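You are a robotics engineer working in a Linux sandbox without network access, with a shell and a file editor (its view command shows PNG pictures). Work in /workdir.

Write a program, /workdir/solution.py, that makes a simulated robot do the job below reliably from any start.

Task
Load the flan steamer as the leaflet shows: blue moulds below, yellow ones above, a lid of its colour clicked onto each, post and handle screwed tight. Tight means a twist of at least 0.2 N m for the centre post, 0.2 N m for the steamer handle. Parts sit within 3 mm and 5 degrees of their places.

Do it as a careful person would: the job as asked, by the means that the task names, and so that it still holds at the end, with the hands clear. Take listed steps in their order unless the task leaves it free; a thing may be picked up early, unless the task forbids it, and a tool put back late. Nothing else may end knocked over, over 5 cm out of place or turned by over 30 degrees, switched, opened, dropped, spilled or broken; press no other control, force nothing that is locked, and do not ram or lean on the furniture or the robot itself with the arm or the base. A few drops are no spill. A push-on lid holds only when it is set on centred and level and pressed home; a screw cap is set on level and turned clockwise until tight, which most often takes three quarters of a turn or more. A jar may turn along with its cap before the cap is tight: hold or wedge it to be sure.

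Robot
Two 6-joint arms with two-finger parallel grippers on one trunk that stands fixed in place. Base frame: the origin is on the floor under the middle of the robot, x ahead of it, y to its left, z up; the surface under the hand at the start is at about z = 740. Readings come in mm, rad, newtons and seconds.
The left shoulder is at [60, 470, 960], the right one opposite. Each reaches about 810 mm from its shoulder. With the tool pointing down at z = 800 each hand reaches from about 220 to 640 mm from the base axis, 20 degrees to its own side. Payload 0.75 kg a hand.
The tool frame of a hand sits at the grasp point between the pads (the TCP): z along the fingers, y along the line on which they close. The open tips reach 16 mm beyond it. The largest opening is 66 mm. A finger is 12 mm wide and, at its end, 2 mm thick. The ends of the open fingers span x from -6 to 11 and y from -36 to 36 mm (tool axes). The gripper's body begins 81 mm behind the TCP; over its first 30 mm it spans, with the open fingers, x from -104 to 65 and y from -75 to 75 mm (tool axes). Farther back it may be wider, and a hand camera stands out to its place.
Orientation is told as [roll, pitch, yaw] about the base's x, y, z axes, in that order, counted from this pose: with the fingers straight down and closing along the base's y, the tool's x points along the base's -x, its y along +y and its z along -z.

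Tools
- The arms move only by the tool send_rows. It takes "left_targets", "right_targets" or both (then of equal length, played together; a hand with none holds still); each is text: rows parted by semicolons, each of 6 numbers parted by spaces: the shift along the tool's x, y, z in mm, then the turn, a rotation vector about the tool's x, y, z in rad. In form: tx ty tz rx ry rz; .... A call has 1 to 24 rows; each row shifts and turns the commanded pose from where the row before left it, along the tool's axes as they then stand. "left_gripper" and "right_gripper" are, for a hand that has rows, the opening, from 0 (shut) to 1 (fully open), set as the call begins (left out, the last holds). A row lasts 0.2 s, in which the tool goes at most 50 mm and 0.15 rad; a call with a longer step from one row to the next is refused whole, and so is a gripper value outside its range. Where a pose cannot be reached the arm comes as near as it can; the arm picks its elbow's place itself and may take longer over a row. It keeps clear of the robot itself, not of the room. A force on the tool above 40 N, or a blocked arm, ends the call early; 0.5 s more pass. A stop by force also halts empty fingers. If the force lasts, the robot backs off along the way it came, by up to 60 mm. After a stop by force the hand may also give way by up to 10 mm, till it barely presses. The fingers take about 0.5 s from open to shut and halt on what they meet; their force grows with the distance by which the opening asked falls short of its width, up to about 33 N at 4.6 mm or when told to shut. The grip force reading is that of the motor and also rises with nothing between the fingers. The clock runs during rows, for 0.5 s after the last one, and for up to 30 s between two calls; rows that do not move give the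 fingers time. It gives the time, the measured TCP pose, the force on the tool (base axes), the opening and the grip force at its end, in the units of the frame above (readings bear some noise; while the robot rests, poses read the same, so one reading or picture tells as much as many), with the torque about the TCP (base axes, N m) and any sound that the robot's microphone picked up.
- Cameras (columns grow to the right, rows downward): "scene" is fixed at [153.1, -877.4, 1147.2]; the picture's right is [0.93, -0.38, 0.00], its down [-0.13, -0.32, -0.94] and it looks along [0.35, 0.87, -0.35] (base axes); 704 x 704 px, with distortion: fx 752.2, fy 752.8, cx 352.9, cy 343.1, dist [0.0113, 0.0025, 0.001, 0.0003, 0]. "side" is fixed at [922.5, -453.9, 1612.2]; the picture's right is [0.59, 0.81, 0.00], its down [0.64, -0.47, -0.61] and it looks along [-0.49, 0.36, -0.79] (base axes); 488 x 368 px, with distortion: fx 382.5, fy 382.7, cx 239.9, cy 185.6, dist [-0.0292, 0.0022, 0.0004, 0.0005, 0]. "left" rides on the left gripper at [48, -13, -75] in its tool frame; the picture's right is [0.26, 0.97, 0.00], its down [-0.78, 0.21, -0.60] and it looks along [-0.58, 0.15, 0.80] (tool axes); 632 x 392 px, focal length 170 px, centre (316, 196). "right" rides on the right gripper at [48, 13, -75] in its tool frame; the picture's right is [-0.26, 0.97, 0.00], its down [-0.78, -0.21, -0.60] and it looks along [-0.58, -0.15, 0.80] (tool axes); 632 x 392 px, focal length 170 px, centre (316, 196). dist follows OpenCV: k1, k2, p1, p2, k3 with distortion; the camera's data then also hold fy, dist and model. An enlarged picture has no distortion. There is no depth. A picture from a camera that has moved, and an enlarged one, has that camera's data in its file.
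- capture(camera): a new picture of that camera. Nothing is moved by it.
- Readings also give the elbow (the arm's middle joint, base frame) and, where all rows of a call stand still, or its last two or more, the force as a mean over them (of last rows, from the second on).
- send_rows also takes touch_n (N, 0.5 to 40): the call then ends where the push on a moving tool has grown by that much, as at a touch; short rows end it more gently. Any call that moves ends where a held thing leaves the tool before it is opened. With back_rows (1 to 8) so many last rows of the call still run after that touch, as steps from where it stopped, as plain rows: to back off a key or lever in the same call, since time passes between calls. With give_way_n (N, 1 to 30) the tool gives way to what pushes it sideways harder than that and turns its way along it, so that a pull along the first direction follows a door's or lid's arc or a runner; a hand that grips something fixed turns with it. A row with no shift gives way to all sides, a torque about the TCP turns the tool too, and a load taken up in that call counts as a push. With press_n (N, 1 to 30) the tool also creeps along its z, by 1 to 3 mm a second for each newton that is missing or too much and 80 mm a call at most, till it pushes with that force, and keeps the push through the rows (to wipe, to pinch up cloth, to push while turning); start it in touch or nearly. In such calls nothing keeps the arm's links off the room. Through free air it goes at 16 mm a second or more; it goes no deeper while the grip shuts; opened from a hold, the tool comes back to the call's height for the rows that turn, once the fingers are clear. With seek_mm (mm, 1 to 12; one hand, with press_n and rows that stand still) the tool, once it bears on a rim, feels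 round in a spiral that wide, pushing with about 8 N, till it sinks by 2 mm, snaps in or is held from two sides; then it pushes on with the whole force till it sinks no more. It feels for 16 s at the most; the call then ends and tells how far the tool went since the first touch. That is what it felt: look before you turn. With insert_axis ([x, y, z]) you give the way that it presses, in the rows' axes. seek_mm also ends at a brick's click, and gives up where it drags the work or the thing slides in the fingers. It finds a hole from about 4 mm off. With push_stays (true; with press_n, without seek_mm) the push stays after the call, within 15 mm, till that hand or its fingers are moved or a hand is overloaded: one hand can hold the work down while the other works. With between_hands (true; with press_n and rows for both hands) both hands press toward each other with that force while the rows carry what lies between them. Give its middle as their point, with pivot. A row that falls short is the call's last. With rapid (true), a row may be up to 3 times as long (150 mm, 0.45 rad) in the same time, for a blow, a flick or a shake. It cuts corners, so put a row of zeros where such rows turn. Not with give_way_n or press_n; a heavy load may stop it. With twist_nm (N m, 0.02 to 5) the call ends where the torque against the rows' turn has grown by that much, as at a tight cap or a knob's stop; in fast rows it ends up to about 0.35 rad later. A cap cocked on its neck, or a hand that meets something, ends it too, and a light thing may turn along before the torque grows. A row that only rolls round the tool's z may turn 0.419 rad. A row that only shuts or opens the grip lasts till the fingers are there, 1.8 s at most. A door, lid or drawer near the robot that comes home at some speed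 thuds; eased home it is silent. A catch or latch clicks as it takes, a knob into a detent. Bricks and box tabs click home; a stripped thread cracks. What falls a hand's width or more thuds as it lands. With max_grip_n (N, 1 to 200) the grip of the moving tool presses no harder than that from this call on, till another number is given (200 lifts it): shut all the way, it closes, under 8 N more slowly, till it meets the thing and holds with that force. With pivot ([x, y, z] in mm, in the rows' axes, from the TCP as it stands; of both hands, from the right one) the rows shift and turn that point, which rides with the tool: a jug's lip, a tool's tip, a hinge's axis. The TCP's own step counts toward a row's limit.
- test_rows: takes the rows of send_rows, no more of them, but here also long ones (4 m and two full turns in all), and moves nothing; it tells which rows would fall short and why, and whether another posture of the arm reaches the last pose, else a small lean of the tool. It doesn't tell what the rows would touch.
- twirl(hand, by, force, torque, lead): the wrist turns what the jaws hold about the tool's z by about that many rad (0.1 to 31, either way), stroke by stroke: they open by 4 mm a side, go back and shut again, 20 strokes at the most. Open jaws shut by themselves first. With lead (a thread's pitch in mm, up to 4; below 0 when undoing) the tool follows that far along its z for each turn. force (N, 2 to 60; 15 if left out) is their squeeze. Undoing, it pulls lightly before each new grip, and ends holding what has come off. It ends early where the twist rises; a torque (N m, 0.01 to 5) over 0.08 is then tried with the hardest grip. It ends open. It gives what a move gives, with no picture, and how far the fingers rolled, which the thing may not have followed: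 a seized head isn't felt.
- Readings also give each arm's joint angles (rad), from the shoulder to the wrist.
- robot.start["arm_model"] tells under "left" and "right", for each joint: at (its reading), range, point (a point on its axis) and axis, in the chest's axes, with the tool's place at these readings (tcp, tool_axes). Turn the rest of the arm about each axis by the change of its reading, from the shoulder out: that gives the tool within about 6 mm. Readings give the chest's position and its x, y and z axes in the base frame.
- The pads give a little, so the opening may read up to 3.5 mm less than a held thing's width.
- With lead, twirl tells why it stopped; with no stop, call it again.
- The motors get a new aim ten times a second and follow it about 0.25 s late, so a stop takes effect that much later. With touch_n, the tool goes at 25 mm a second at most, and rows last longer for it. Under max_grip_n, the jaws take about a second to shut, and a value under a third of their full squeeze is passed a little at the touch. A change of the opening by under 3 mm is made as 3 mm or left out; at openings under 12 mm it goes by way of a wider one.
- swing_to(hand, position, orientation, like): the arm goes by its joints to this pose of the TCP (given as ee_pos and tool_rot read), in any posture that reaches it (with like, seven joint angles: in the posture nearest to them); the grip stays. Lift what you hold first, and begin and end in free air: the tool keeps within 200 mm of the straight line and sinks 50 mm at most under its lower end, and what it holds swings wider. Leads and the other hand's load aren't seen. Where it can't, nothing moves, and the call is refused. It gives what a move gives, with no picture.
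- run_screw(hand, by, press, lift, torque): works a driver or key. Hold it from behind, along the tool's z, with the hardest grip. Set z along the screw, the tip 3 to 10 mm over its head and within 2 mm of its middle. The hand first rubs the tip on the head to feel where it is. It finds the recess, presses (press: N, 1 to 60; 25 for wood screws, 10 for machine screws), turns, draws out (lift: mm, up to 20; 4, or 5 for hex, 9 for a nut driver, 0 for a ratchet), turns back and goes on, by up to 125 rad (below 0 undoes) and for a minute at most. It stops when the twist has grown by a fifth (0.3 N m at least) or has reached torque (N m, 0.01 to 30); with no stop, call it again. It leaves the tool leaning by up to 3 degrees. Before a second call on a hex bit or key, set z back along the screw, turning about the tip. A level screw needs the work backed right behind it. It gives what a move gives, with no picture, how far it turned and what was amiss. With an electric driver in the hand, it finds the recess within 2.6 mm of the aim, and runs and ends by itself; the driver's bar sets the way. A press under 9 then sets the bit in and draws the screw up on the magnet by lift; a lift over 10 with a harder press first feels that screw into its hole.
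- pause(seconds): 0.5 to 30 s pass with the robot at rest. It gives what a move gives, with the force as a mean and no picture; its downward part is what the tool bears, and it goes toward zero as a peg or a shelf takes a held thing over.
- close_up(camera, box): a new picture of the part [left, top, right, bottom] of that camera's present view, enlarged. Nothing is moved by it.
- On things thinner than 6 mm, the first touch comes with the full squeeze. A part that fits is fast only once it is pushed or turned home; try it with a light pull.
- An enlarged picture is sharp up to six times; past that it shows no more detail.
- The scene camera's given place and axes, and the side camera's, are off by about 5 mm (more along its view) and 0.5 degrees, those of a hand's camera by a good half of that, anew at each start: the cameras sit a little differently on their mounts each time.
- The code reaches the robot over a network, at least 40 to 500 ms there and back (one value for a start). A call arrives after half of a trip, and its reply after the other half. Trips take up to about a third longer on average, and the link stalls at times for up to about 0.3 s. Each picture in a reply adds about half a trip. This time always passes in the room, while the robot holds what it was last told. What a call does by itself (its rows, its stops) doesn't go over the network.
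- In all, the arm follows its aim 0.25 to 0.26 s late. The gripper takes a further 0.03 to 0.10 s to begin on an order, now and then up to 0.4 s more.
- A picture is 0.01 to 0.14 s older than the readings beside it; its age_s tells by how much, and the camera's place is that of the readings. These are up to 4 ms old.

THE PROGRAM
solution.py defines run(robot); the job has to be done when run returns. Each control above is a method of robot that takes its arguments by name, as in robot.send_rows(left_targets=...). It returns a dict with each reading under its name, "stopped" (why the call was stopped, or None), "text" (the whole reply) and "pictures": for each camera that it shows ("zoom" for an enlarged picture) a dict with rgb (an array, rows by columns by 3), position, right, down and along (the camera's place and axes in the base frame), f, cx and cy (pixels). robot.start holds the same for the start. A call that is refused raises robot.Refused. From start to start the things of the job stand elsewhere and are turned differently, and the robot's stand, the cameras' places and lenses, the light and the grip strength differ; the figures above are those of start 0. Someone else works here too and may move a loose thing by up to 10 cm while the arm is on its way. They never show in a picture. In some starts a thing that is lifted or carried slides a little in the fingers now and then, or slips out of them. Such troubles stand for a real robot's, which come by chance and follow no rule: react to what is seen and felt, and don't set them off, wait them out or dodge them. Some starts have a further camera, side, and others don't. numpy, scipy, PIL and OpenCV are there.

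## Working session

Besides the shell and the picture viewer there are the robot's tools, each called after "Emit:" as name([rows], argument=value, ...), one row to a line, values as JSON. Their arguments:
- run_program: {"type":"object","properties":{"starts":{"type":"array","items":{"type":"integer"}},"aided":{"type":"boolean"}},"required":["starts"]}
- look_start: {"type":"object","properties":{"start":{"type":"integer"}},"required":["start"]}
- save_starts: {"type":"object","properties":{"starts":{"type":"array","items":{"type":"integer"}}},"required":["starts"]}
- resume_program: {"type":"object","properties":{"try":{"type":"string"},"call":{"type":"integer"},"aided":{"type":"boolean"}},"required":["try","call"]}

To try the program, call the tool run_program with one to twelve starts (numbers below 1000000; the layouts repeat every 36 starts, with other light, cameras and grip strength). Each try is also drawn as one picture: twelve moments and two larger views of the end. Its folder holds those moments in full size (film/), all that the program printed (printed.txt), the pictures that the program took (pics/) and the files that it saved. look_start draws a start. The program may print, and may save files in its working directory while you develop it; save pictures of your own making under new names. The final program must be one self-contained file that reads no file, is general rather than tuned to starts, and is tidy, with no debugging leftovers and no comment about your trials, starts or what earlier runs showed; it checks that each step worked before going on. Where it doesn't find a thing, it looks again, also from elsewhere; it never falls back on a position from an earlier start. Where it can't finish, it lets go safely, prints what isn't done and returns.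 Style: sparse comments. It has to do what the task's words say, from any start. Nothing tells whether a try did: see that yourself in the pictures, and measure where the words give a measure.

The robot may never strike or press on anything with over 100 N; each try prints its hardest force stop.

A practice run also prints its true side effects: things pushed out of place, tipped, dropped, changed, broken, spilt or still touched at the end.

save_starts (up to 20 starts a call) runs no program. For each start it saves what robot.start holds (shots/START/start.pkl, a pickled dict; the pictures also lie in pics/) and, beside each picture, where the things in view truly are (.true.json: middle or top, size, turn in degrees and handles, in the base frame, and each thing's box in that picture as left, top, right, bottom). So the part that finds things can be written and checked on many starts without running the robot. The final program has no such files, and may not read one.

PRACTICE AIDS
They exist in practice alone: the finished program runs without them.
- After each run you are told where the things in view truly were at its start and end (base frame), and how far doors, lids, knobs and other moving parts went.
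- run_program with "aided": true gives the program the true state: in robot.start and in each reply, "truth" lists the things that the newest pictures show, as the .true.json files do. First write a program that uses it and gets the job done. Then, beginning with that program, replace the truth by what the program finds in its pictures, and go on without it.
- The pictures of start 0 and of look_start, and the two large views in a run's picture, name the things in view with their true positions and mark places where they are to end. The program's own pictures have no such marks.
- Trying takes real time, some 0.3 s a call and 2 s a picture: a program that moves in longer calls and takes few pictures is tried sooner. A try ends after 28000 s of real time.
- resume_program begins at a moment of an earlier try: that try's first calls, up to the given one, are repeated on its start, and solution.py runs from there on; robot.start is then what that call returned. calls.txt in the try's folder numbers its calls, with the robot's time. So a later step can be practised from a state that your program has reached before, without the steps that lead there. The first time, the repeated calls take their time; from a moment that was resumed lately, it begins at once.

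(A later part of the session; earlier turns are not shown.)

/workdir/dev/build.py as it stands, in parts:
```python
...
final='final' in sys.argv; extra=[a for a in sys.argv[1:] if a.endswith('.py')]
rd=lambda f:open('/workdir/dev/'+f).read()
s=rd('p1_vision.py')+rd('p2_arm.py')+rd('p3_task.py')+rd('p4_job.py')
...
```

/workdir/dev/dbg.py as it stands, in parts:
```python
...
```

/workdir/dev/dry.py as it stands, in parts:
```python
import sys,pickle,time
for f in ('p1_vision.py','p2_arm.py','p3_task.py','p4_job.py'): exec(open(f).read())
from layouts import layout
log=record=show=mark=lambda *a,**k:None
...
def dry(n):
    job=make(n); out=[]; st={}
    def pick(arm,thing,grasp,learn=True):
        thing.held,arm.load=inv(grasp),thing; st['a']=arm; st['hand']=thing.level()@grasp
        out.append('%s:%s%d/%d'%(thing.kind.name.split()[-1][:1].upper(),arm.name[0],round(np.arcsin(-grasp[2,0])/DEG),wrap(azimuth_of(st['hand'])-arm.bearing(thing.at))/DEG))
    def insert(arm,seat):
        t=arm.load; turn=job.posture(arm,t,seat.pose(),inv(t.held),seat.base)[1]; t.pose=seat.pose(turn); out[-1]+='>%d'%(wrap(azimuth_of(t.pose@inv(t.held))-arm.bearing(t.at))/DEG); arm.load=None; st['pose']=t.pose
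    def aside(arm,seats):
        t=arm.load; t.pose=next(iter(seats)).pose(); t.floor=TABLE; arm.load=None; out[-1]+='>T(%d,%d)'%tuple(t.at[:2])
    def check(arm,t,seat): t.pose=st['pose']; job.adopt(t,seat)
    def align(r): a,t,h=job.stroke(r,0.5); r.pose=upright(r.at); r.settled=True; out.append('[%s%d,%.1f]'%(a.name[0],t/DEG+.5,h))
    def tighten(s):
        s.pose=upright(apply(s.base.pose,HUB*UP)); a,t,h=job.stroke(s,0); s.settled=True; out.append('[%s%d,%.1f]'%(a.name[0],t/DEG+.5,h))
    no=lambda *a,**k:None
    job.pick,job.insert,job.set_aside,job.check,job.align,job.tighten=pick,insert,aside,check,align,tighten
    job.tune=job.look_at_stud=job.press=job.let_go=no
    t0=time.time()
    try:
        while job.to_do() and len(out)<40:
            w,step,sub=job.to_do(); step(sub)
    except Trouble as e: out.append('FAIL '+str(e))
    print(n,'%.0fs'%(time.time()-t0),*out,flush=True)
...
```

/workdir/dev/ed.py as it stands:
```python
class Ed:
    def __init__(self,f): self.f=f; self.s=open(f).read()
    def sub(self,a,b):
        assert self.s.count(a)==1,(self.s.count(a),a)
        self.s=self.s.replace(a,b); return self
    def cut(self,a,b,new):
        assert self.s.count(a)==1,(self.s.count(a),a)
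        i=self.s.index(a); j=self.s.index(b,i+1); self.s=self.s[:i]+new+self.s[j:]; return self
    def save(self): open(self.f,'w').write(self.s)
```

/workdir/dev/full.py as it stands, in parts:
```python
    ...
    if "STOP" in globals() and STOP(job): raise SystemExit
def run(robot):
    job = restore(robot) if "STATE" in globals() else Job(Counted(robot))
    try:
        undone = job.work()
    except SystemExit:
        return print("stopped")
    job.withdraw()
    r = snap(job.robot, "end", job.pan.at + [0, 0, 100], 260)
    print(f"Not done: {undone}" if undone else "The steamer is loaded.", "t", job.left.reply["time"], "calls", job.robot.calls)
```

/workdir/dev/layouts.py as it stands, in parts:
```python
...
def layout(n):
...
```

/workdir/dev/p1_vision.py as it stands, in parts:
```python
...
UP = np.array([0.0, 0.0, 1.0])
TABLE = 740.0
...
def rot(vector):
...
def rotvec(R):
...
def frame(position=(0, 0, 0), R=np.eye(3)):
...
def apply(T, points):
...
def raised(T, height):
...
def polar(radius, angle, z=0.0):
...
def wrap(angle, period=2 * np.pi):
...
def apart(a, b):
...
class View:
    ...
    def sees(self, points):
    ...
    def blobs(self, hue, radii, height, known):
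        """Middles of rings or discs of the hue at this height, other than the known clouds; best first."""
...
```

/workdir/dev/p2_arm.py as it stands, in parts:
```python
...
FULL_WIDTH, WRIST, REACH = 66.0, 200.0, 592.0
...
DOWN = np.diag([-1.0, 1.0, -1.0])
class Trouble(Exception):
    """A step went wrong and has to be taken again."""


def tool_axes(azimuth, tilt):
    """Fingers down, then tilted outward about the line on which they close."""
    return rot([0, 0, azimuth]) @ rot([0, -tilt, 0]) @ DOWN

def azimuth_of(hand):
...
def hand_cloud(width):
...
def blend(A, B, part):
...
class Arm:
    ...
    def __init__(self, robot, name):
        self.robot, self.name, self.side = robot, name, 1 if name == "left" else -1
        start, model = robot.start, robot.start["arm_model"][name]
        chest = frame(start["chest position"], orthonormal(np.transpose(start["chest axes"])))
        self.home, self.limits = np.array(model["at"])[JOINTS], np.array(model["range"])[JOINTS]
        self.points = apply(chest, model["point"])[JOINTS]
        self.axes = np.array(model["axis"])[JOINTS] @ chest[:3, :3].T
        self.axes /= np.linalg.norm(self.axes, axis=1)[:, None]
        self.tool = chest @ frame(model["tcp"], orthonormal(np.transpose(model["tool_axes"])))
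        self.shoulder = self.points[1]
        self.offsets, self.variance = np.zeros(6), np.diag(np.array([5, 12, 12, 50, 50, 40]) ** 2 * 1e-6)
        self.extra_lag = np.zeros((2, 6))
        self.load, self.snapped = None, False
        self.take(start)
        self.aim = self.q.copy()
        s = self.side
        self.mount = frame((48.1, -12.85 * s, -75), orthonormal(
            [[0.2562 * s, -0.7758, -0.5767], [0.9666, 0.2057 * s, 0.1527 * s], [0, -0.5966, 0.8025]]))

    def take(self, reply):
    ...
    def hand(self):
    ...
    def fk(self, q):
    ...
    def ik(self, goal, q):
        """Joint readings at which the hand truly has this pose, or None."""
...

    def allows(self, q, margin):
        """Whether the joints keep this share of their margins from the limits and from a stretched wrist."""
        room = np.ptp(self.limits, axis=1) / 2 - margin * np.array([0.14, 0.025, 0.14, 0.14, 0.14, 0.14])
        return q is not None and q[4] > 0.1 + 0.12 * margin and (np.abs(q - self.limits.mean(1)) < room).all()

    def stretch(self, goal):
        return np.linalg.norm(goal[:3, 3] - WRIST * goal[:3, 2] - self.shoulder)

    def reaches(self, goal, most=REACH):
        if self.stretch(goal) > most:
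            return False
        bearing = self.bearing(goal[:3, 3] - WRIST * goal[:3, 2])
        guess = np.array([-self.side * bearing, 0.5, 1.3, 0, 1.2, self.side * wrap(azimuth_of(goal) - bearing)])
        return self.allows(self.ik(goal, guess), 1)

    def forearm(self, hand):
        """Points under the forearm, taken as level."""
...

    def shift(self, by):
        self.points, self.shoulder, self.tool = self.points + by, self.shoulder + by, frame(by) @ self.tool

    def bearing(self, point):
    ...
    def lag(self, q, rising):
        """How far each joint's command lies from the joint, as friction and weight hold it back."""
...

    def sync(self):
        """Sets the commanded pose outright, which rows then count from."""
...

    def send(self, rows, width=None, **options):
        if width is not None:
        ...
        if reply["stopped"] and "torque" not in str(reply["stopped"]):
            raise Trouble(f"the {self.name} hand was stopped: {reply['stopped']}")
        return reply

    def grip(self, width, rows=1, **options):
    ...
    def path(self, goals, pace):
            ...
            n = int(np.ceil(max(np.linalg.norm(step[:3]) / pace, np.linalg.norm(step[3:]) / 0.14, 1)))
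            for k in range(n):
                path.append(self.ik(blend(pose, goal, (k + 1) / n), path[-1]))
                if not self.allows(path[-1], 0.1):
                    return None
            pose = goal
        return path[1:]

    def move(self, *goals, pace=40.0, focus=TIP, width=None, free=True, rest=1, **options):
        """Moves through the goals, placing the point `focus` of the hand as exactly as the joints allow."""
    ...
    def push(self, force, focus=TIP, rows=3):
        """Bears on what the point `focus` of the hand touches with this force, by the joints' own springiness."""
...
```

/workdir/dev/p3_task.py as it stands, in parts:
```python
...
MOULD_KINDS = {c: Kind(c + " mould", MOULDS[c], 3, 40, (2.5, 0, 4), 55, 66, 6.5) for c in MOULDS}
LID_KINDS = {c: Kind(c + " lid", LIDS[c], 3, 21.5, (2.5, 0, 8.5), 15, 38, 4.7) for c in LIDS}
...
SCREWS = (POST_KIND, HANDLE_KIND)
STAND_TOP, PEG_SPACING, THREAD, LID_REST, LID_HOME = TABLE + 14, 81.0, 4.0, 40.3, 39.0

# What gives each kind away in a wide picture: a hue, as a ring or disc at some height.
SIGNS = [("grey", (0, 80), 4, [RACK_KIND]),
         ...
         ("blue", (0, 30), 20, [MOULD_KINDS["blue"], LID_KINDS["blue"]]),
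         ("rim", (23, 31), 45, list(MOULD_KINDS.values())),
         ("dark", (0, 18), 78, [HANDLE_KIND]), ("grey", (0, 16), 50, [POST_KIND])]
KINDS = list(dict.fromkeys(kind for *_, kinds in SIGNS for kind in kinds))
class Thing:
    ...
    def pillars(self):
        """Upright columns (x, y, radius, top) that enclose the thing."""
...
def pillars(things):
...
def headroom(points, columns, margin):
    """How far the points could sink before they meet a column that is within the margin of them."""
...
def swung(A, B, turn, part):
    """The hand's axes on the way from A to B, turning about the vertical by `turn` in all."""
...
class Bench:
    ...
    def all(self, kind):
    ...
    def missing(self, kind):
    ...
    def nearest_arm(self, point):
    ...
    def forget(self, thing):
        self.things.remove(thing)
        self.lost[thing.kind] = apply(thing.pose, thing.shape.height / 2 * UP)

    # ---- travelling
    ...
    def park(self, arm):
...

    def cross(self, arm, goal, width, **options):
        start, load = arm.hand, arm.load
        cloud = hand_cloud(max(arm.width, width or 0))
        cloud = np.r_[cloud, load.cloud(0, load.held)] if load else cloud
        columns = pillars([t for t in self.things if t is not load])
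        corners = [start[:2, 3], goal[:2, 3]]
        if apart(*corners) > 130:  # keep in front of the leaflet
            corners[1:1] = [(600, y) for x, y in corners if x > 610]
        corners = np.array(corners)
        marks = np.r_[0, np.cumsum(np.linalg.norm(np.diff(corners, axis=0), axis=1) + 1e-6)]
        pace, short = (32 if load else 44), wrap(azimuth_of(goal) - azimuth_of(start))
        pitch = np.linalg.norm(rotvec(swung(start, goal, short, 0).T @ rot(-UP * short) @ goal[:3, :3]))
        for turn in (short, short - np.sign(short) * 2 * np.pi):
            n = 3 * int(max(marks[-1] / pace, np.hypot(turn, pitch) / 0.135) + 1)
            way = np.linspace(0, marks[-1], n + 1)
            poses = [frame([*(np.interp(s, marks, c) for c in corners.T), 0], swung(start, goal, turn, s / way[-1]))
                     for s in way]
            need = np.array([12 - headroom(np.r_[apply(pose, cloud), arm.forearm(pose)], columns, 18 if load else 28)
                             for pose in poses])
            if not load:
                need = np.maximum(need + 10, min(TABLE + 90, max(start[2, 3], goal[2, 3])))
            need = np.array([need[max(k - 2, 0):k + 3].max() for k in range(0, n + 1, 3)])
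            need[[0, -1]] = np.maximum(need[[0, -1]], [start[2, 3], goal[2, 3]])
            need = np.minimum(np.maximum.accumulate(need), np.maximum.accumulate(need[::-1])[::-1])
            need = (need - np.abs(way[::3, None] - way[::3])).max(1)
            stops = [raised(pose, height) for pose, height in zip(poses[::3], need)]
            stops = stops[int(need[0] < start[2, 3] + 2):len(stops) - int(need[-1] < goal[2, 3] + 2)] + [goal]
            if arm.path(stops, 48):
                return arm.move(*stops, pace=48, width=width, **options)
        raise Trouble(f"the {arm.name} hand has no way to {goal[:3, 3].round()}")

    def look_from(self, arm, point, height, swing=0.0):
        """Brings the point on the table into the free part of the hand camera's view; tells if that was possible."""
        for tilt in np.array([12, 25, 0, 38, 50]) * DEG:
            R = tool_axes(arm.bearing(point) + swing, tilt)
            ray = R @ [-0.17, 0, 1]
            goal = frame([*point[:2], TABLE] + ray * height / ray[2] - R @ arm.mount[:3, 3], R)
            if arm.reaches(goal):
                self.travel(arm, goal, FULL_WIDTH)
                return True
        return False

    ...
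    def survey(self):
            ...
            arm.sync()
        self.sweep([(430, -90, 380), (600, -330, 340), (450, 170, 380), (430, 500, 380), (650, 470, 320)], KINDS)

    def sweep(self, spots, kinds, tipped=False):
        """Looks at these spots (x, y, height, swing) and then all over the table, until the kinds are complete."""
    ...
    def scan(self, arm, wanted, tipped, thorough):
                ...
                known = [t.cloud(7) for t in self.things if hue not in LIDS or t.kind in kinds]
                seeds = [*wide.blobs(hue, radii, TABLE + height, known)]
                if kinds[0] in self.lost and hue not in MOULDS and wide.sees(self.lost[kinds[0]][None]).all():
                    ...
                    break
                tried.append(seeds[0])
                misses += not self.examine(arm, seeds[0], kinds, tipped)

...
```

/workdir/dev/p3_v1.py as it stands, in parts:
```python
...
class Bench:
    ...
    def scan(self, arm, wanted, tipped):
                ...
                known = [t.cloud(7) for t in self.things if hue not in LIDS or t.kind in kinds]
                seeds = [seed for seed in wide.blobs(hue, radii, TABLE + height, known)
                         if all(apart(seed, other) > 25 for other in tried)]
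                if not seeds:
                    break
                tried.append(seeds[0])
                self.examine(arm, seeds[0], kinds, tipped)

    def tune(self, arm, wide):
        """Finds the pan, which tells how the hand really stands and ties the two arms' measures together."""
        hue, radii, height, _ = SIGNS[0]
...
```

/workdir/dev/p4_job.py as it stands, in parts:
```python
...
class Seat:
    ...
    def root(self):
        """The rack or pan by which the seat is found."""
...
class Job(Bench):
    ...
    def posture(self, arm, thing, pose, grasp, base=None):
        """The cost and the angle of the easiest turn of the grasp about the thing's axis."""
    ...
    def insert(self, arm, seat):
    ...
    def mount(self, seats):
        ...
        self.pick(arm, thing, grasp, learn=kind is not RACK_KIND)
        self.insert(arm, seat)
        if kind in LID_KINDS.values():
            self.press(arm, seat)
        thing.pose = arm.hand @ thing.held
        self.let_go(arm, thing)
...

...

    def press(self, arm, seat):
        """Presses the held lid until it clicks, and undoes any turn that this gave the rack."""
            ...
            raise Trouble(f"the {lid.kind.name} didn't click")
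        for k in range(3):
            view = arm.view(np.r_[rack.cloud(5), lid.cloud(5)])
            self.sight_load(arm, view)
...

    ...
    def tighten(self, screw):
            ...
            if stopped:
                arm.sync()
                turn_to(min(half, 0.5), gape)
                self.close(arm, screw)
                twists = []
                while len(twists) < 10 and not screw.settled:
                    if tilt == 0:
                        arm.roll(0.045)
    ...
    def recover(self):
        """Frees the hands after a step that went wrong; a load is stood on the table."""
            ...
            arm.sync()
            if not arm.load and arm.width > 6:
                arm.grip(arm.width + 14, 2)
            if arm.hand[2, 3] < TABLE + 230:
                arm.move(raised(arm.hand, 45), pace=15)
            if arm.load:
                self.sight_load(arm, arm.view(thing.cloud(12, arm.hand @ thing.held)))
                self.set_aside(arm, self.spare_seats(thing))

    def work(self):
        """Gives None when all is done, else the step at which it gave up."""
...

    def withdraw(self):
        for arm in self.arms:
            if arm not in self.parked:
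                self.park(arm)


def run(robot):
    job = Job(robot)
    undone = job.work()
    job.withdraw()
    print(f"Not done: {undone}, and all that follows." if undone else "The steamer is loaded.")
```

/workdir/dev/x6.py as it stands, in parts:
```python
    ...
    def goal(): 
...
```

View /workdir/start0/pics/000_scene.png

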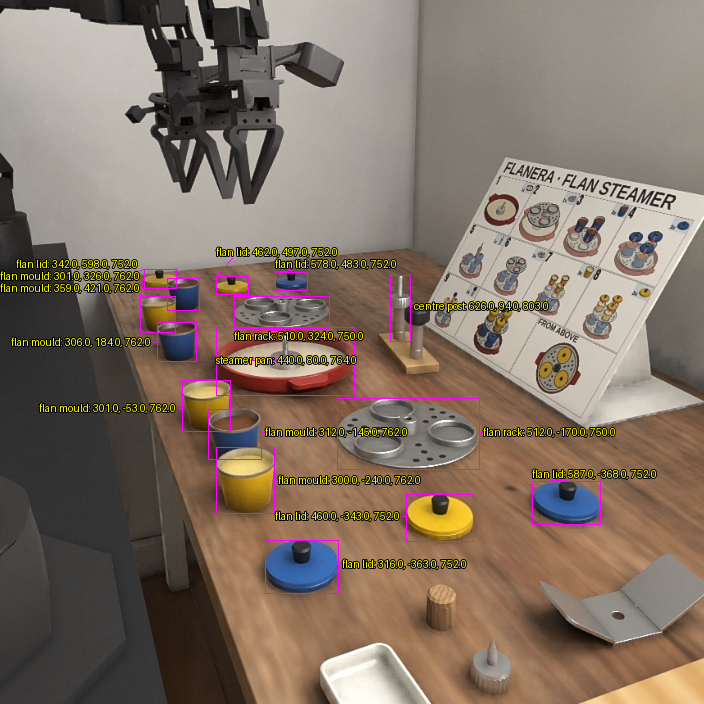

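```bash
cd /workdir/dev; python -c "
from layouts import layout
import numpy as np, collections
D=collections.defaultdict(list)
for n in range(20):
    for t in layout(n): c=t['centre']; D[t['name']].append(min(np.hypot(c[0]-60,c[1]-470),np.hypot(c[0]-60,c[1]+470)))
for k,v in D.items(): print(k,np.sort(v)[[0,1,2,-4,-3,-2,-1]].round())
P=np.array([t['centre'][:2] for n in range(20) for t in layout(n) if t['name'] in('flan lid','flan mould')])
H,_,_=np.histogram2d(P[:,0],P[:,1],[np.arange(250,801,50),np.arange(-500,751,50)]); print(H.astype(int))
"
cat > /tmp/e.py <<'EOF'
import sys; sys.path.insert(0,'/workdir/dev')
from ed import Ed
e=Ed('p2_arm.py')
e.sub('''    """A step went wrong and has to be taken again."""
''','''    """A step went wrong and has to be taken again."""


class Stopped(Trouble):
    """The robot ended a move by itself."""
''')
e.sub('''        self.extra_lag = np.zeros((2, 6))
''','''        self.extra_lag, self.origin = np.zeros((2, 6)), np.zeros(3)
''')
e.cut('    def allows(self, q, margin):','    def stretch(','''    def allows(self, q, margin):
        """Whether the joints keep this share of their margins from the limits and from a straight or twisted wrist."""
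        room = np.ptp(self.limits, axis=1) / 2 - margin * np.array([0.14, 0.025, 0.14, 0.14, 0.14, 0.14])
        return (q is not None and q[4] > 0.15 + 0.15 * margin and abs(q[3]) < 1.8 - 0.5 * margin
                and (np.abs(q - self.limits.mean(1)) < room).all())

''')
e.cut('    def reaches(self, goal','    def forearm(','''    def posture(self, goal):
        bearing = self.bearing(goal[:3, 3] - WRIST * goal[:3, 2])
        guess = np.array([-self.side * bearing, 0.5, 1.3, 0, 1.2, self.side * wrap(azimuth_of(goal) - bearing)])
        return self.ik(goal, guess)

    def reaches(self, goal, most=REACH):
        return self.stretch(goal) <= most and self.allows(self.posture(goal), 1)

''')
e.sub('''        self.points, self.shoulder, self.tool = self.points + by, self.shoulder + by, frame(by) @ self.tool
''','''        self.points, self.shoulder, self.origin = self.points + by, self.shoulder + by, self.origin + by
        self.tool = frame(by) @ self.tool
''')
e.cut('    def sync(self):','    def send(','''    def sync(self, q=None):
        """Sets the commanded pose outright, which rows then count from."""
        q = self.q if q is None else q
        aim = q + (self.lag(q, True) + self.lag(q, False)) / 2
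        pose = frame(-self.origin) @ self.fk(aim)
        R = pose[:3, :3] @ DOWN
        angles = [np.arctan2(R[2, 1], R[2, 2]), -np.arcsin(R[2, 0]), np.arctan2(R[1, 0], R[0, 0])]
        reply = self.robot.swing_to(hand=self.name, position=pose[:3, 3].tolist(),
                                    orientation=[float(a) for a in angles], like=np.insert(q, 2, 0).tolist())
        self.aim = aim
        self.take(reply)

    def untwist(self):
        """Takes an arm that has got into a bad posture up into free air and swings it into an easy one."""
        for _ in range(int(max(TABLE + 300 - self.hand[2, 3], 0) / 40)):
            rows = "%.2f %.2f %.2f 0 0 0" % tuple(40 * UP @ self.hand[:3, :3])
            self.take(self.robot.send_rows(**{self.name + "_targets": rows}))
        bearing = self.bearing(self.hand[:3, 3])
        self.sync(self.posture(frame(self.shoulder + polar(400, bearing, 80), tool_axes(bearing, 0))))

''')
e.sub('''            raise Trouble(f"the {self.name} hand was stopped: {reply['stopped']}")
''','''            raise Stopped(f"the {self.name} hand was {reply['stopped']}")
        if "out of reach" in reply["text"]:
            raise Stopped(f"the {self.name} hand fell short")
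''')
e.cut('''            for k in range(n):
                path.append(self.ik(blend''','''            pose = goal''','''            parts = [*np.arange(n + 1) / n]
            while len(parts) > 1:
                q = self.ik(blend(pose, goal, parts[1]), path[-1])
                if q is not None and np.abs(q - path[-1]).max() > 0.25 and parts[1] - parts[0] > 0.1 / n:
                    parts.insert(1, (parts[0] + parts[1]) / 2)
                elif self.allows(q, 0.1):
                    path, parts = [*path, q], parts[1:]
                else:
                    return None
''')
e.save()

e=Ed('p3_task.py')
e.sub('''         ("rim", (23, 31), 45, list(MOULD_KINDS.values())),
''','')
e.sub('''        self.lost[thing.kind] = apply(thing.pose, thing.shape.height / 2 * UP)
''','''        fall = max(headroom(thing.cloud(), pillars(self.things), -6), 0)
        self.lost[thing.kind] = apply(thing.pose, thing.shape.height / 2 * UP) - fall * UP
''')
e.cut('    def cross(self, arm','    def look_from(','''    def cross(self, arm, goal, width, **options):
        start, load = arm.hand, arm.load
        cloud = hand_cloud(max(arm.width, width or 0))
        cloud = np.r_[cloud, load.cloud(0, load.held)] if load else cloud
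        columns = pillars([t for t in self.things if t is not load])
        for course in self.courses(arm, goal):
            poses = [raised(pose, -pose[2, 3]) for pose in course]
            need = np.array([12 - headroom(np.r_[apply(pose, cloud), arm.forearm(pose)], columns, 18 if load else 28)
                             for pose in poses])
            if not load:
                need = np.maximum(need + 10, min(TABLE + 90, max(start[2, 3], goal[2, 3])))
            need = np.array([need[max(k - 2, 0):k + 3].max() for k in range(0, len(poses), 3)])
            need[[0, -1]] = np.maximum(need[[0, -1]], [start[2, 3], goal[2, 3]])
            need = np.minimum(np.maximum.accumulate(need), np.maximum.accumulate(need[::-1])[::-1])
            way = np.cumsum([0] + [apart(a[:3, 3], b[:3, 3]) for a, b in zip(poses[::3], poses[3::3])])
            need = (need - np.abs(way[:, None] - way)).max(1)
            for least in (0, TABLE + 130, TABLE + 220):
                heights = np.maximum(need, least)
                stops = [raised(pose, height) for pose, height in zip(poses[::3], heights)]
                stops = stops[int(heights[0] < start[2, 3] + 2):len(stops) - int(heights[-1] < goal[2, 3] + 2)] + [goal]
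                if arm.path(stops, 48):
                    return arm.move(*stops, pace=48, width=width, **options)
        raise Trouble(f"the {arm.name} hand has no way to {goal[:3, 3].round()}")

    @staticmethod
    def courses(arm, goal):
        """Ways to the goal as seen from above, with three poses to a row: straight, then by the joints."""
        start, end = arm.hand, arm.posture(goal)
        corners = [start[:2, 3], goal[:2, 3]]
        if apart(*corners) > 130:  # keep in front of the leaflet
            corners[1:1] = [(600, y) for x, y in corners if x > 610]
        corners = np.array(corners)
        marks = np.r_[0, np.cumsum(np.linalg.norm(np.diff(corners, axis=0), axis=1) + 1e-6)]
        pace, short = (32 if arm.load else 44), wrap(azimuth_of(goal) - azimuth_of(start))
        pitch = np.linalg.norm(rotvec(swung(start, goal, short, 0).T @ rot(-UP * short) @ goal[:3, :3]))
        for turn in (short, short - np.sign(short) * 2 * np.pi, None)[:2 + (end is not None)]:
            angle = np.abs(end - arm.q).max() if turn is None else np.hypot(turn, pitch)
            parts = np.linspace(0, 1, 3 * int(max(marks[-1] / pace, angle / 0.135) + 1) + 1)
            yield [frame([*(np.interp(part * marks[-1], marks, c) for c in corners.T), 0],
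                         arm.fk(arm.q + part * (end - arm.q) + arm.offsets)[:3, :3] if turn is None
                         else swung(start, goal, turn, part)) for part in parts]

''')
e.sub('''        self.sweep([(430, -90, 380), (600, -330, 340), (450, 170, 380), (430, 500, 380), (650, 470, 320)], KINDS)
''','''        self.sweep([(430, -60, 360), (370, -270, 320), (580, -330, 320), (450, 190, 360), (370, 470, 320),
                    (600, 520, 320)], KINDS)
''')
e.cut('''                seeds = [*wide.blobs(hue''','''                tried.append(seeds[0])''','''                seeds = [seed for seed in wide.blobs(hue, radii, TABLE + height, known)
                         if apart(seed, self.nearest_arm(seed).shoulder) < ARM_SPAN + 45 * (kinds[0] in SCREWS)
                         and apart(seed, wide.pose[:3, 3]) < 330 + 150 * thorough]
                for spot in [self.lost[k] for k in kinds if k in self.lost and self.missing(k)]:
                    seeds = sorted(seeds + [spot] * int(wide.sees(spot[None])[0]), key=lambda s: apart(s, spot) > 130)
                seeds = [seed for seed in seeds if all(apart(seed, other) > 25 for other in tried)]
                if not seeds:
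                    break
''')
e.sub('''LID_HOME = TABLE + 14, 81.0, 4.0, 40.3, 39.0
''','''LID_HOME = TABLE + 14, 81.0, 4.0, 40.3, 39.0
ARM_SPAN = 755.0
''')
e.save()

e=Ed('p4_job.py')
e.sub('''        self.insert(arm, seat)
        if kind in LID_KINDS.values():
            self.press(arm, seat)
''','''        arm.snapped = False
        self.insert(arm, seat)
        if kind in LID_KINDS.values():
            self.click_on(arm, seat)
''')
e.cut('    def press(self, arm, seat):','''        for k in range(3):
            view = arm.view(np.r_[rack''','''    def press(self, arm):
        before = arm.hand
        try:
            for force in (8, 15, 21, 26, 30, 33):
                if not arm.snapped:
                    arm.push(-force * UP, arm.load.kind.pad)
                    log("   press", force, arm.hand[:3, 3] - before[:3, 3], arm.reply[arm.name + "_wrist_force"], arm.snapped)  #D
            arm.push(-2 * UP, arm.load.kind.pad)
        except Stopped:
            arm.sync()
            arm.move(before, pace=8, free=False)

    def click_on(self, arm, seat):
        """Presses the held lid until it clicks, and undoes any turn that this gave the rack."""
        lid, rack = arm.load, seat.root()
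        for k in range(3):
            if k and not arm.snapped:
                self.insert(arm, seat)
            if not arm.snapped:
                self.press(arm)
        if not arm.snapped:
            raise Trouble(f"the {lid.kind.name} didn't click")
''')
e.sub('''            arm.sync()
            if not arm.load and arm.width > 6:
                arm.grip(arm.width + 14, 2)
            if arm.hand[2, 3] < TABLE + 230:
                arm.move(raised(arm.hand, 45), pace=15)
''','''            if not arm.load and arm.width > 6:
                arm.grip(arm.width + 14, 2)
            if arm.path([raised(arm.hand, 45)], 15):
                arm.sync()
                if arm.hand[2, 3] < TABLE + 200:
                    arm.move(raised(arm.hand, 45), pace=15)
            else:
                arm.untwist()
''')
e.cut('    def withdraw(self):','def run(robot)','''    def withdraw(self):
        """Takes both hands clear; a load that is left is set down first."""
        for attempt in range(3):
            try:
                if attempt or any(arm.load for arm in self.arms):
                    self.recover()
                for arm in self.arms:
                    if arm not in self.parked:
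                        self.park(arm)
                return
            except (Trouble, self.robot.Refused) as trouble:
                print(f"While withdrawing: {trouble}.")


''')
e.save()
EOF
python /tmp/e.py && python build.py full.py && timeout 550 python dry.py 0 1 2 3 4 5 6 7 8 9 10 11 12 13 14 15 16 17 18 19 | cut -c1-420
```

```text
steamer pan [478. 478. 478. 545. 545. 545. 615.]
flan rack [425. 435. 442. 619. 619. 622. 673.]
flan mould [236. 240. 249. 628. 649. 660. 699.]
flan lid [239. 242. 252. 692. 696. 709. 711.]
centre post [591. 595. 605. 669. 670. 680. 710.]
[[0 0 0 0 0 1 1 0 2 1 0 0 2 1 3 4 1 1 2 1 0 0 0 0 0]
 [0 2 4 5 2 5 8 4 6 3 0 3 0 2 3 3 6 4 3 3 5 1 4 1 0]
 [0 1 3 2 5 2 2 2 3 0 0 0 0 0 2 2 0 4 3 4 2 2 0 1 0]
 [0 0 1 0 3 1 1 1 1 0 0 0 0 0 1 1 0 0 0 0 4 3 0 0 0]
 [0 1 4 4 1 1 0 1 0 0 0 0 0 0 0 0 0 0 0 4 4 4 0 0 0]
 [0 2 2 3 0 0 0 0 0 0 0 0 0 0 0 0 0 0 0 2 0 1 1 1 0]
 [0 1 2 1 3 0 0 0 0 0 0 0 0 1 0 0 0 0 0 3 1 0 1 0 0]
 [0 1 1 4 1 1 0 0 0 0 0 0 0 0 0 0 0 0 0 2 2 1 0 0 0]
 [1 0 1 1 0 2 1 0 0 0 0 0 0 0 0 0 0 1 0 2 3 0 0 0 0]
 [0 0 1 1 1 2 0 0 0 0 0 0 0 0 0 0 1 1 1 2 0 1 0 0 0]
 [0 0 0 0 0 0 0 0 0 0 0 0 0 0 0 0 0 0 1 0 0 0 0 0 0]]
1810 linesTraceback (most recent call last):
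  File "/workdir/dev/dry.py", line 41, in <module>
    for n in sys.argv[1:]: dry(int(n))
                           ~~~^^^^^^^^
  File "/workdir/dev/dry.py", line 37, in dry
    w,step,sub=job.to_do(); step(sub)
                            ~~~~^^^^^
  File "<string>", line 274, in mount
  File "<string>", line 303, in click_on
  File "/workdir/dev/dry.py", line 24, in insert
    t=arm.load; turn=job.posture(arm,t,seat.pose(),inv(t.held),seat.base)[1]; t.pose=seat.pose(turn); out[-1]+='>%d'%(wrap(azimuth_of(t.pose@inv(t.held))-arm.bearing(t.at))/DEG); arm.load=None; st['pose']=t.pose
                                                       ^^^^^^
AttributeError: 'NoneType' object has no attribute 'held'
```

```bash
cd /workdir/dev; sed -i 's/job.press=job.let_go/job.click_on=job.let_go/' dry.py; (timeout 550 python dry.py 0 1 2 3 4 5 6 7 8 9 > /tmp/d1 & timeout 550 python dry.py 10 11 12 13 14 15 16 17 18 19 > /tmp/d2; wait); cat /tmp/d1 /tmp/d2 | cut -c1-360
```

```text
0 7s R:r25/1>0 [l0,2.8] M:r10/1>0 M:l25/-2>0 M:l15/0>1 L:l15/-1>0 L:l15/1>1 L:l10/0>1 P:l30/-1>0 [l0,2.8] H:l40/0>T(384,-104) R:l15/-1>0 [l0,2.8] M:l15/0>0 M:l10/0>1 M:l10/0>1 L:r20/0>0 L:r15/2>T(300,-164) L:r5/2>T(300,-45) L:l30/0>0 L:l15/0>1 H:l25/-9>0 [l0,2.8]
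1 6s R:l30/-1>22 [l0,2.8] M:r40/-2>0 M:l20/-2>0 M:l15/0>-1 L:l20/0>0 L:l15/0>-1 L:l10/12>-1 P:l15/2>2 [l0,2.8] R:l15/1>2 [l0,2.8] M:l10/-1>0 M:l10/0>-1 M:l5/0>-1 L:r15/-1>T(516,-45) L:r15/0>T(396,-116) L:r10/-2>T(300,-45) L:l30/3>0 L:l25/0>-1 L:l15/0>-1 H:l25/1>2 [l0,2.8]
2 8s R:r25/0>0 [l0,2.8] M:r15/1>0 M:r15/1>T(300,-9) M:l15/0>0 M:l15/-1>1 L:l15/1>0 L:l15/2>1 L:l5/2>1 P:l20/0>0 [l0,2.8] H:l35/0>T(384,-104) R:l15/-1>0 [l0,2.8] M:l10/2>0 M:l10/0>1 M:l10/-1>1 L:r40/0>0 L:r15/0>T(300,-164) L:r5/-1>T(300,-45) L:l30/0>0 L:l15/0>1 H:l25/-9>0 [l0,2.8]
3 6s R:r40/18>2 [l0,2.8] M:r20/-23>-2 M:l30/0>-1 M:l15/0>0 L:l15/-1>0 L:l15/1>-1 L:l10/1>-2 P:l25/0>1 [l0,2.8] H:l35/0>T(456,-69) R:l15/2>1 [l0,2.8] M:l10/2>0 M:l10/-2>-1 M:l5/0>-2 L:r30/0>-2 L:r15/0>T(360,-128) L:r15/0>T(312,-21) L:l25/-1>0 L:l15/-2>-1 H:l25/-1>1 [l0,2.8]
4 10s R:l30/2>22 [l0,2.8] M:l30/0>8 M:l15/-1>0 M:l15/0>-1 L:l40/-1>T(528,2) L:l25/0>0 L:l15/0>-1 L:l15/0>-1 P:l15/0>2 [l0,2.8] H:l30/-2>T(576,25) R:l15/0>2 [l0,2.8] M:l10/0>0 M:l5/0>-1 M:l5/-1>-1 L:r40/0>0 L:r15/2>T(432,-93) L:r10/-1>T(336,-164) L:l30/1>0 L:l25/1>-1 H:l30/0>2 [l0,2.8]
5 7s R:r25/-2>0 [l0,2.8] M:r15/2>0 M:l35/1>6 M:l15/1>0 L:l15/0>0 L:l10/-2>1 L:l10/11>1 P:l25/0>0 [l0,2.8] H:l35/0>T(372,-104) R:l15/0>0 [l0,2.8] M:l20/1>0 M:l15/-5>1 M:l15/-9>1 L:r25/1>0 L:r15/0>T(300,-33) L:r10/6>T(300,-164) L:l30/4>0 L:l15/0>1 H:l20/1>0 [l0,2.8]
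6 6s R:r25/0>0 [l0,2.8] M:r15/0>0 M:l25/2>0 M:l20/0>1 L:l20/0>0 L:l15/-1>1 L:l10/-19>1 P:l20/0>0 [l0,2.8] H:l30/1>T(600,204) R:l15/0>0 [l0,2.8] M:l15/1>0 M:l15/0>1 M:l10/0>1 L:r25/2>0 L:r15/0>T(396,-128) L:r5/0>T(300,-57) L:l30/0>0 L:l15/0>1 H:l15/1>0 [l0,2.8]
7 7s R:r25/-1>0 [l0,2.8] M:r15/9>0 M:l25/0>0 M:l15/-2>1 L:l30/0>1 L:l15/0>0 L:l5/0>1 P:l15/2>0 [l0,2.8] H:l30/-1>T(372,-104) R:l15/1>0 [l0,2.8] M:l15/1>0 M:l10/-1>1 M:l10/4>1 L:r20/-1>0 L:r10/1>T(300,-164) L:r40/-17>0 L:l30/4>1 H:l20/1>0 [l0,2.8]
8 7s R:r25/0>0 [l0,2.8] M:r15/2>0 M:l35/-1>6 M:l15/1>0 L:l20/1>0 L:l15/2>1 L:l5/0>1 P:l20/0>0 [l0,2.8] H:l30/0>T(564,204) R:l15/-2>0 [l0,2.8] M:l15/0>0 M:l10/0>1 M:l10/0>1 L:r20/0>0 L:r15/1>T(384,-128) L:r10/0>T(300,-45) L:l30/1>0 L:l15/0>1 H:l15/-2>0 [l0,2.8]
9 21s R:r20/0>0 [l15,1.0] M:r25/2>1 M:r30/-26>1 M:l20/2>2 L:l15/0>0 L:l15/1>0 L:l25/32>2 P:l40/1>0 [l25,1.0] H:l55/-8>T(360,-81) R:l15/-1>0 [l25,1.0] M:l15/-1>0 M:l20/17>0 M:l25/34>2 L:r20/-1>1 L:r15/-2>T(300,-164) L:r10/0>T(300,13) L:l30/14>0 L:l30/22>2 H:l25/1>0 [l35,1.0]
10 10s R:r15/0>T(456,-93) R:l30/0>22 [l0,2.8] M:r15/1>T(312,-164) M:l30/-1>8 M:l15/0>0 M:l15/0>-1 L:l20/0>0 L:l10/-1>-1 L:l5/1>-1 P:l15/0>2 [l0,2.8] H:l30/0>T(600,37) R:l15/0>2 [l0,2.8] M:l15/1>0 M:l10/0>-1 M:l5/1>-1 L:r40/-2>0 L:r15/0>T(384,-140) L:r15/0>T(468,-57) L:l30/2>0 L:l25/2>-1 H:l30/-1>2 [l0,2.8]
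11 9s R:r25/0>0 [l0,2.8] M:r10/-16>0 M:r15/0>T(300,-164) M:l30/0>1 M:l15/-1>0 L:l20/-1>0 L:l15/-1>1 L:l10/1>1 P:l25/0>0 [l0,2.8] H:l40/1>T(384,-104) R:l15/1>0 [l0,2.8] M:l15/19>0 M:l15/1>1 M:l10/1>1 L:r20/1>0 L:r15/-1>T(300,-164) L:r10/0>T(300,-45) L:l30/0>0 L:l15/0>1 H:l25/-9>0 [l0,2.8]
12 7s R:r35/1>0 [l0,2.8] M:r10/0>0 M:r35/24>0 M:l30/2>1 L:l20/1>0 L:l15/1>1 L:l15/0>1 P:l25/-2>0 [l0,2.8] H:l40/-2>T(384,-104) R:l15/0>0 [l0,2.8] M:l15/-2>0 M:l10/1>1 M:l10/0>1 L:r20/-1>0 L:r15/1>T(300,-164) L:r15/0>T(300,-45) L:l30/0>0 L:l15/0>1 H:l25/-9>0 [l0,2.8]
13 7s R:r25/-1>0 [l0,2.8] M:r15/1>0 M:r10/0>T(300,-57) M:l35/0>6 M:l15/0>0 L:l35/2>1 L:l30/0>1 L:l15/-2>0 P:l25/0>0 [l0,2.8] H:l35/0>T(564,192) R:l15/0>0 [l0,2.8] M:l15/0>0 M:l15/1>1 M:l15/-12>1 L:r20/-2>0 L:r10/1>T(324,-164) L:r15/1>T(300,-45) L:l30/2>0 L:l15/0>1 H:l15/-1>0 [l0,2.8]
14 9s R:r25/0>0 [l0,2.8] M:r15/-1>0 M:r15/1>T(324,-164) M:l30/2>1 M:l15/0>0 L:l15/0>0 L:l15/0>1 L:l10/14>1 P:l15/0>0 [l0,2.8] H:l30/0>T(384,-104) R:l15/2>0 [l0,2.8] M:l10/0>0 M:l10/0>1 M:l10/-31>1 L:r20/2>0 L:r15/0>T(300,-164) L:r10/0>T(300,-45) L:l30/0>0 L:l15/0>1 H:l25/-9>0 [l0,2.8]
15 7s R:r25/1>0 [l0,2.8] M:r10/1>0 M:r15/-1>T(312,-164) M:l30/-1>1 M:l15/0>0 L:l20/0>0 L:l20/0>1 L:l10/0>1 P:l25/0>0 [l0,2.8] H:l35/0>T(588,192) R:l15/0>0 [l0,2.8] M:l10/2>0 M:l10/-1>1 M:l10/-6>1 L:r20/2>0 L:r15/0>T(384,-128) L:r40/8>0 L:l30/1>1 H:l15/-2>0 [l0,2.8]
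16 8s R:r25/0>0 [l0,2.8] M:r15/1>0 M:r15/0>T(300,-152) M:l25/-1>0 M:l15/1>1 L:l15/0>0 L:l15/0>1 L:l10/2>1 P:l20/0>0 [l0,2.8] H:l40/0>T(372,-104) R:l15/0>0 [l0,2.8] M:l15/0>0 M:l10/-1>1 M:l10/1>1 L:r20/15>0 L:r15/0>T(300,-33) L:r10/-11>T(300,-164) L:l30/4>0 L:l15/0>1 H:l20/1>0 [l0,2.8]
17 8s R:r25/0>0 [l0,2.8] M:r15/0>0 M:r15/-2>T(300,-140) M:l20/-1>0 M:l20/0>1 L:l15/0>0 L:l10/-1>1 L:l5/-1>1 P:l15/-2>0 [l0,2.8] H:l30/-1>T(372,-104) R:l15/1>0 [l0,2.8] M:l15/-2>0 M:l10/-2>1 M:l10/0>1 L:r20/0>0 L:r15/-2>T(300,-33) L:r5/-1>T(300,-164) L:l30/4>0 L:l15/0>1 H:l20/1>0 [l0,2.8]
18 9s R:r25/0>0 [l0,2.8] M:r20/-2>0 M:r10/0>T(300,-9) M:l15/-2>0 M:l15/-1>1 L:l20/0>0 L:l15/2>1 L:l10/0>1 P:l15/1>0 [l0,2.8] H:l30/-1>T(372,-104) R:l15/-2>0 [l0,2.8] M:l10/0>0 M:l10/0>1 M:l10/-31>1 L:r20/0>0 L:r5/2>T(300,-33) L:r15/0>T(300,-164) L:l30/4>0 L:l15/0>1 H:l20/1>0 [l0,2.8]
19 7s R:r40/16>2 [l0,2.8] M:r20/24>-2 M:l20/-1>0 M:l15/-2>-1 L:l20/0>0 L:l15/-1>-1 L:l5/-1>-2 P:l15/0>1 [l0,2.8] H:l35/0>T(456,-69) R:l15/0>1 [l0,2.8] M:l10/0>0 M:l10/0>-1 M:l10/0>-2 L:r30/-1>-2 L:r15/0>T(336,-164) L:r5/1>T(324,-45) L:l30/1>0 L:l15/-2>-1 H:l25/-1>1 [l0,2.8]
```

```bash
cd /workdir/dev; python build.py full.py
```

```text
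1810 lines
```

Emit:
run_program(starts=[0,1], aided=true)

```text
start 0: the program ran to its end; ended at 817 s after 664 calls; force stops 0; side effects: none; picture: runs/020_start0/film.png
truly, at the start (base frame, mm): steamer pan middle [440.0, 80.0, 764.0], turned -90.0 degrees; flan rack middle [510.0, 324.0, 750.0], turned -89.0 degrees; flan mould middle [306.0, 184.0, 762.0], turned -89.0 degrees; flan mould middle [312.0, -145.0, 762.0], turned -89.0 degrees; flan mould middle [359.0, 421.0, 762.0], turned -58.0 degrees; flan rack middle [512.0, -170.0, 750.0], turned -5.0 degrees; flan mould middle [301.0, -53.0, 762.0], turned -88.0 degrees; flan mould middle [301.0, 326.0, 762.0], turned -92.0 degrees; flan mould middle [300.0, -240.0, 762.0], turned -73.0 degrees; flan lid middle [316.0, -363.0, 752.0], turned 139.0 degrees; flan lid middle [578.0, 483.0, 752.0], turned -174.0 degrees; flan lid middle [587.0, -368.0, 752.0], turned -104.0 degrees; centre post middle [626.0, 94.0, 803.0], turned -98.0 degrees; flan lid middle [342.0, 598.0, 752.0], turned -42.0 degrees; flan lid middle [460.0, -343.0, 752.0], turned -107.0 degrees; flan lid middle [462.0, 497.0, 752.0], turned -25.0 degrees
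truly, at the end (base frame, mm): steamer pan middle [440.0, 80.0, 764.0], turned -90.0 degrees; flan rack middle [510.0, 324.0, 750.0], turned -89.0 degrees; flan mould middle [418.0, 129.0, 783.0], turned -84.0 degrees; flan mould middle [411.0, 37.0, 783.0], turned -87.0 degrees; flan mould middle [494.0, 77.0, 783.0], turned -89.0 degrees; flan rack middle [441.0, 81.0, 768.0], turned 26.0 degrees; flan mould middle [301.0, -53.0, 762.0], turned -88.0 degrees; flan mould middle [301.0, 326.0, 762.0], turned -92.0 degrees; flan mould middle [403.0, -225.0, 765.0], turned -28.0 degrees; flan lid middle [390.0, -122.0, 752.0], turned 154.0 degrees; flan lid middle [578.0, 483.0, 752.0], turned -174.0 degrees; flan lid middle [411.0, 37.0, 813.0], turned -55.0 degrees; centre post middle [626.0, 94.0, 803.0], turned -98.0 degrees; flan lid middle [342.0, 598.0, 752.0], turned -42.0 degrees; flan lid middle [460.0, -343.0, 752.0], turned -107.0 degrees; flan lid middle [462.0, 497.0, 752.0], turned -25.0 degrees
While setting a rack in its place: the rack slipped out of the fingers.
While setting a blue lid in its place: the left hand can't reach [ 400. -162.  771.].
While setting a blue lid in its place: the blue lid is not where it was.
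While setting a blue lid in its place: the left hand can't reach [ 400. -161.  789.].
While setting a blue lid in its place: the blue lid is not where it was.
While setting a blue lid in its place: the left hand can't reach [ 400. -162.  789.].
While setting a blue lid in its place: the blue lid is not where it was.
While setting a blue lid in its place: the left hand can't reach [ 401. -161.  789.].
While setting a blue lid in its place: the blue lid is not where it was.
While setting a blue lid in its place: the left hand can't reach [ 401. -161.  788.].
While setting a blue lid in its place: the blue lid is not where it was.
While setting a blue lid in its place: the left hand can't reach [ 400. -162.  770.].
While setting a blue lid in its place: the steamer is not where it was.
While setting a blue lid in its place: the steamer is not where it was.
While setting a blue lid in its place: the steamer is not where it was.
While setting a blue lid in its place: the steamer is not where it was.
While setting a blue lid in its place: the steamer is not where it was.
While setting a blue lid in its place: the steamer is not where it was.
While setting a blue lid in its place: the steamer is not where it was.
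While setting a blue lid in its place: the steamer is not where it was.
While setting a blue lid in its place: the steamer is not where it was.
While setting a blue lid in its place: the steamer is not where it was.
While setting a blue lid in its place: the steamer is not where it was.
While setting a blue lid in its place: the steamer is not where it was.
While setting a blue lid in its place: the steamer is not where it was.
Not done: setting a blue lid in its place t 817.3 calls 664

start 1: the program ran to its end; ended at 1027 s after 448 calls; force stops 1, the hardest at 40 N; side effects: none; picture: runs/020_start1/film.png
truly, at the start (base frame, mm): steamer pan middle [440.0, 180.0, 764.0], turned -90.0 degrees; flan rack middle [522.0, 440.0, 750.0], turned -97.0 degrees; flan mould middle [296.0, 280.0, 762.0], turned -69.0 degrees; flan mould middle [356.0, -102.0, 762.0], turned -91.0 degrees; flan mould middle [320.0, 514.0, 762.0], turned -166.0 degrees; flan rack middle [503.0, -54.0, 750.0], turned -1.0 degrees; flan mould middle [328.0, -7.0, 762.0], turned 21.0 degrees; flan mould middle [345.0, 390.0, 762.0], turned -114.0 degrees; flan mould middle [706.0, -203.0, 762.0], turned -104.0 degrees; flan lid middle [330.0, -225.0, 752.0], turned -30.0 degrees; flan lid middle [329.0, 611.0, 752.0], turned 173.0 degrees; flan lid middle [592.0, -264.0, 752.0], turned 166.0 degrees; centre post middle [606.0, 244.0, 803.0], turned -60.0 degrees; flan lid middle [535.0, 689.0, 752.0], turned -164.0 degrees; flan lid middle [438.0, -209.0, 752.0], turned -23.0 degrees; flan lid middle [711.0, 480.0, 752.0], turned 67.0 degrees
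truly, at the end (base frame, mm): steamer pan middle [440.0, 180.0, 764.0], turned -90.0 degrees; flan rack middle [522.0, 440.0, 750.0], turned -97.0 degrees; flan mould middle [517.0, -22.0, 762.0], turned -86.0 degrees; flan mould middle [413.0, 136.0, 783.0], turned -53.0 degrees; flan mould middle [412.0, 225.0, 783.0], turned 155.0 degrees; flan rack middle [440.0, 181.0, 768.0], turned 31.0 degrees; flan mould middle [389.0, 3.0, 762.0], turned 22.0 degrees; flan mould middle [345.0, 390.0, 762.0], turned -114.0 degrees; flan mould middle [706.0, -203.0, 762.0], turned -104.0 degrees; flan lid middle [517.0, -22.0, 792.0], turned -7.0 degrees; flan lid middle [329.0, 611.0, 752.0], turned 173.0 degrees; flan lid middle [413.0, 136.0, 813.0], turned -125.0 degrees; centre post middle [606.0, 244.0, 803.0], turned -60.0 degrees; flan lid middle [535.0, 689.0, 752.0], turned -164.0 degrees; flan lid middle [438.0, -209.0, 752.0], turned -23.0 degrees; flan lid middle [711.0, 480.0, 752.0], turned 67.0 degrees
While setting a blue lid in its place: the steamer is not where it was.
While setting a blue lid in its place: the blue lid can't be taken where it lies.
While setting a blue lid in its place: the steamer is not where it was.
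While setting a blue lid in its place: the blue lid is not where it was.
While setting a blue lid in its place: the blue lid can't be taken where it lies.
While setting a blue lid in its place: the steamer is not where it was.
While setting a blue lid in its place: the left hand was stopped in row 8 (left hand): the force on the tool passed its limit at 40 N (the readings are from after the stop); the commanded pose is now the measured one.
While setting a blue lid in its place: the blue lid is not where it was.
While setting a blue lid in its place: the blue lid can't be taken where it lies.
While setting a blue lid in its place: the blue lid can't be taken where it lies.
While setting a blue lid in its place: the blue lid can't be taken where it lies.
While setting a blue lid in its place: the blue lid can't be taken where it lies.
While setting a blue lid in its place: the blue lid can't be taken where it lies.
While setting a blue lid in its place: the blue lid can't be taken where it lies.
While setting a blue lid in its place: the blue lid can't be taken where it lies.
While setting a blue lid in its place: the blue lid can't be taken where it lies.
While setting a blue lid in its place: the blue lid can't be taken where it lies.
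While setting a blue lid in its place: the blue lid can't be taken where it lies.
While setting a blue lid in its place: the blue lid can't be taken where it lies.
While setting a blue lid in its place: the blue lid can't be taken where it lies.
While setting a blue lid in its place: the blue lid can't be taken where it lies.
While setting a blue lid in its place: the blue lid can't be taken where it lies.
While setting a blue lid in its place: the blue lid can't be taken where it lies.
While setting a blue lid in its place: the blue lid can't be taken where it lies.
While setting a blue lid in its place: the blue lid can't be taken where it lies.
Not done: setting a blue lid in its place t 469.6 calls 448
```

```bash
ls /workdir/runs | tail -3
```

```text
019_start0
020_start0
020_start1
```

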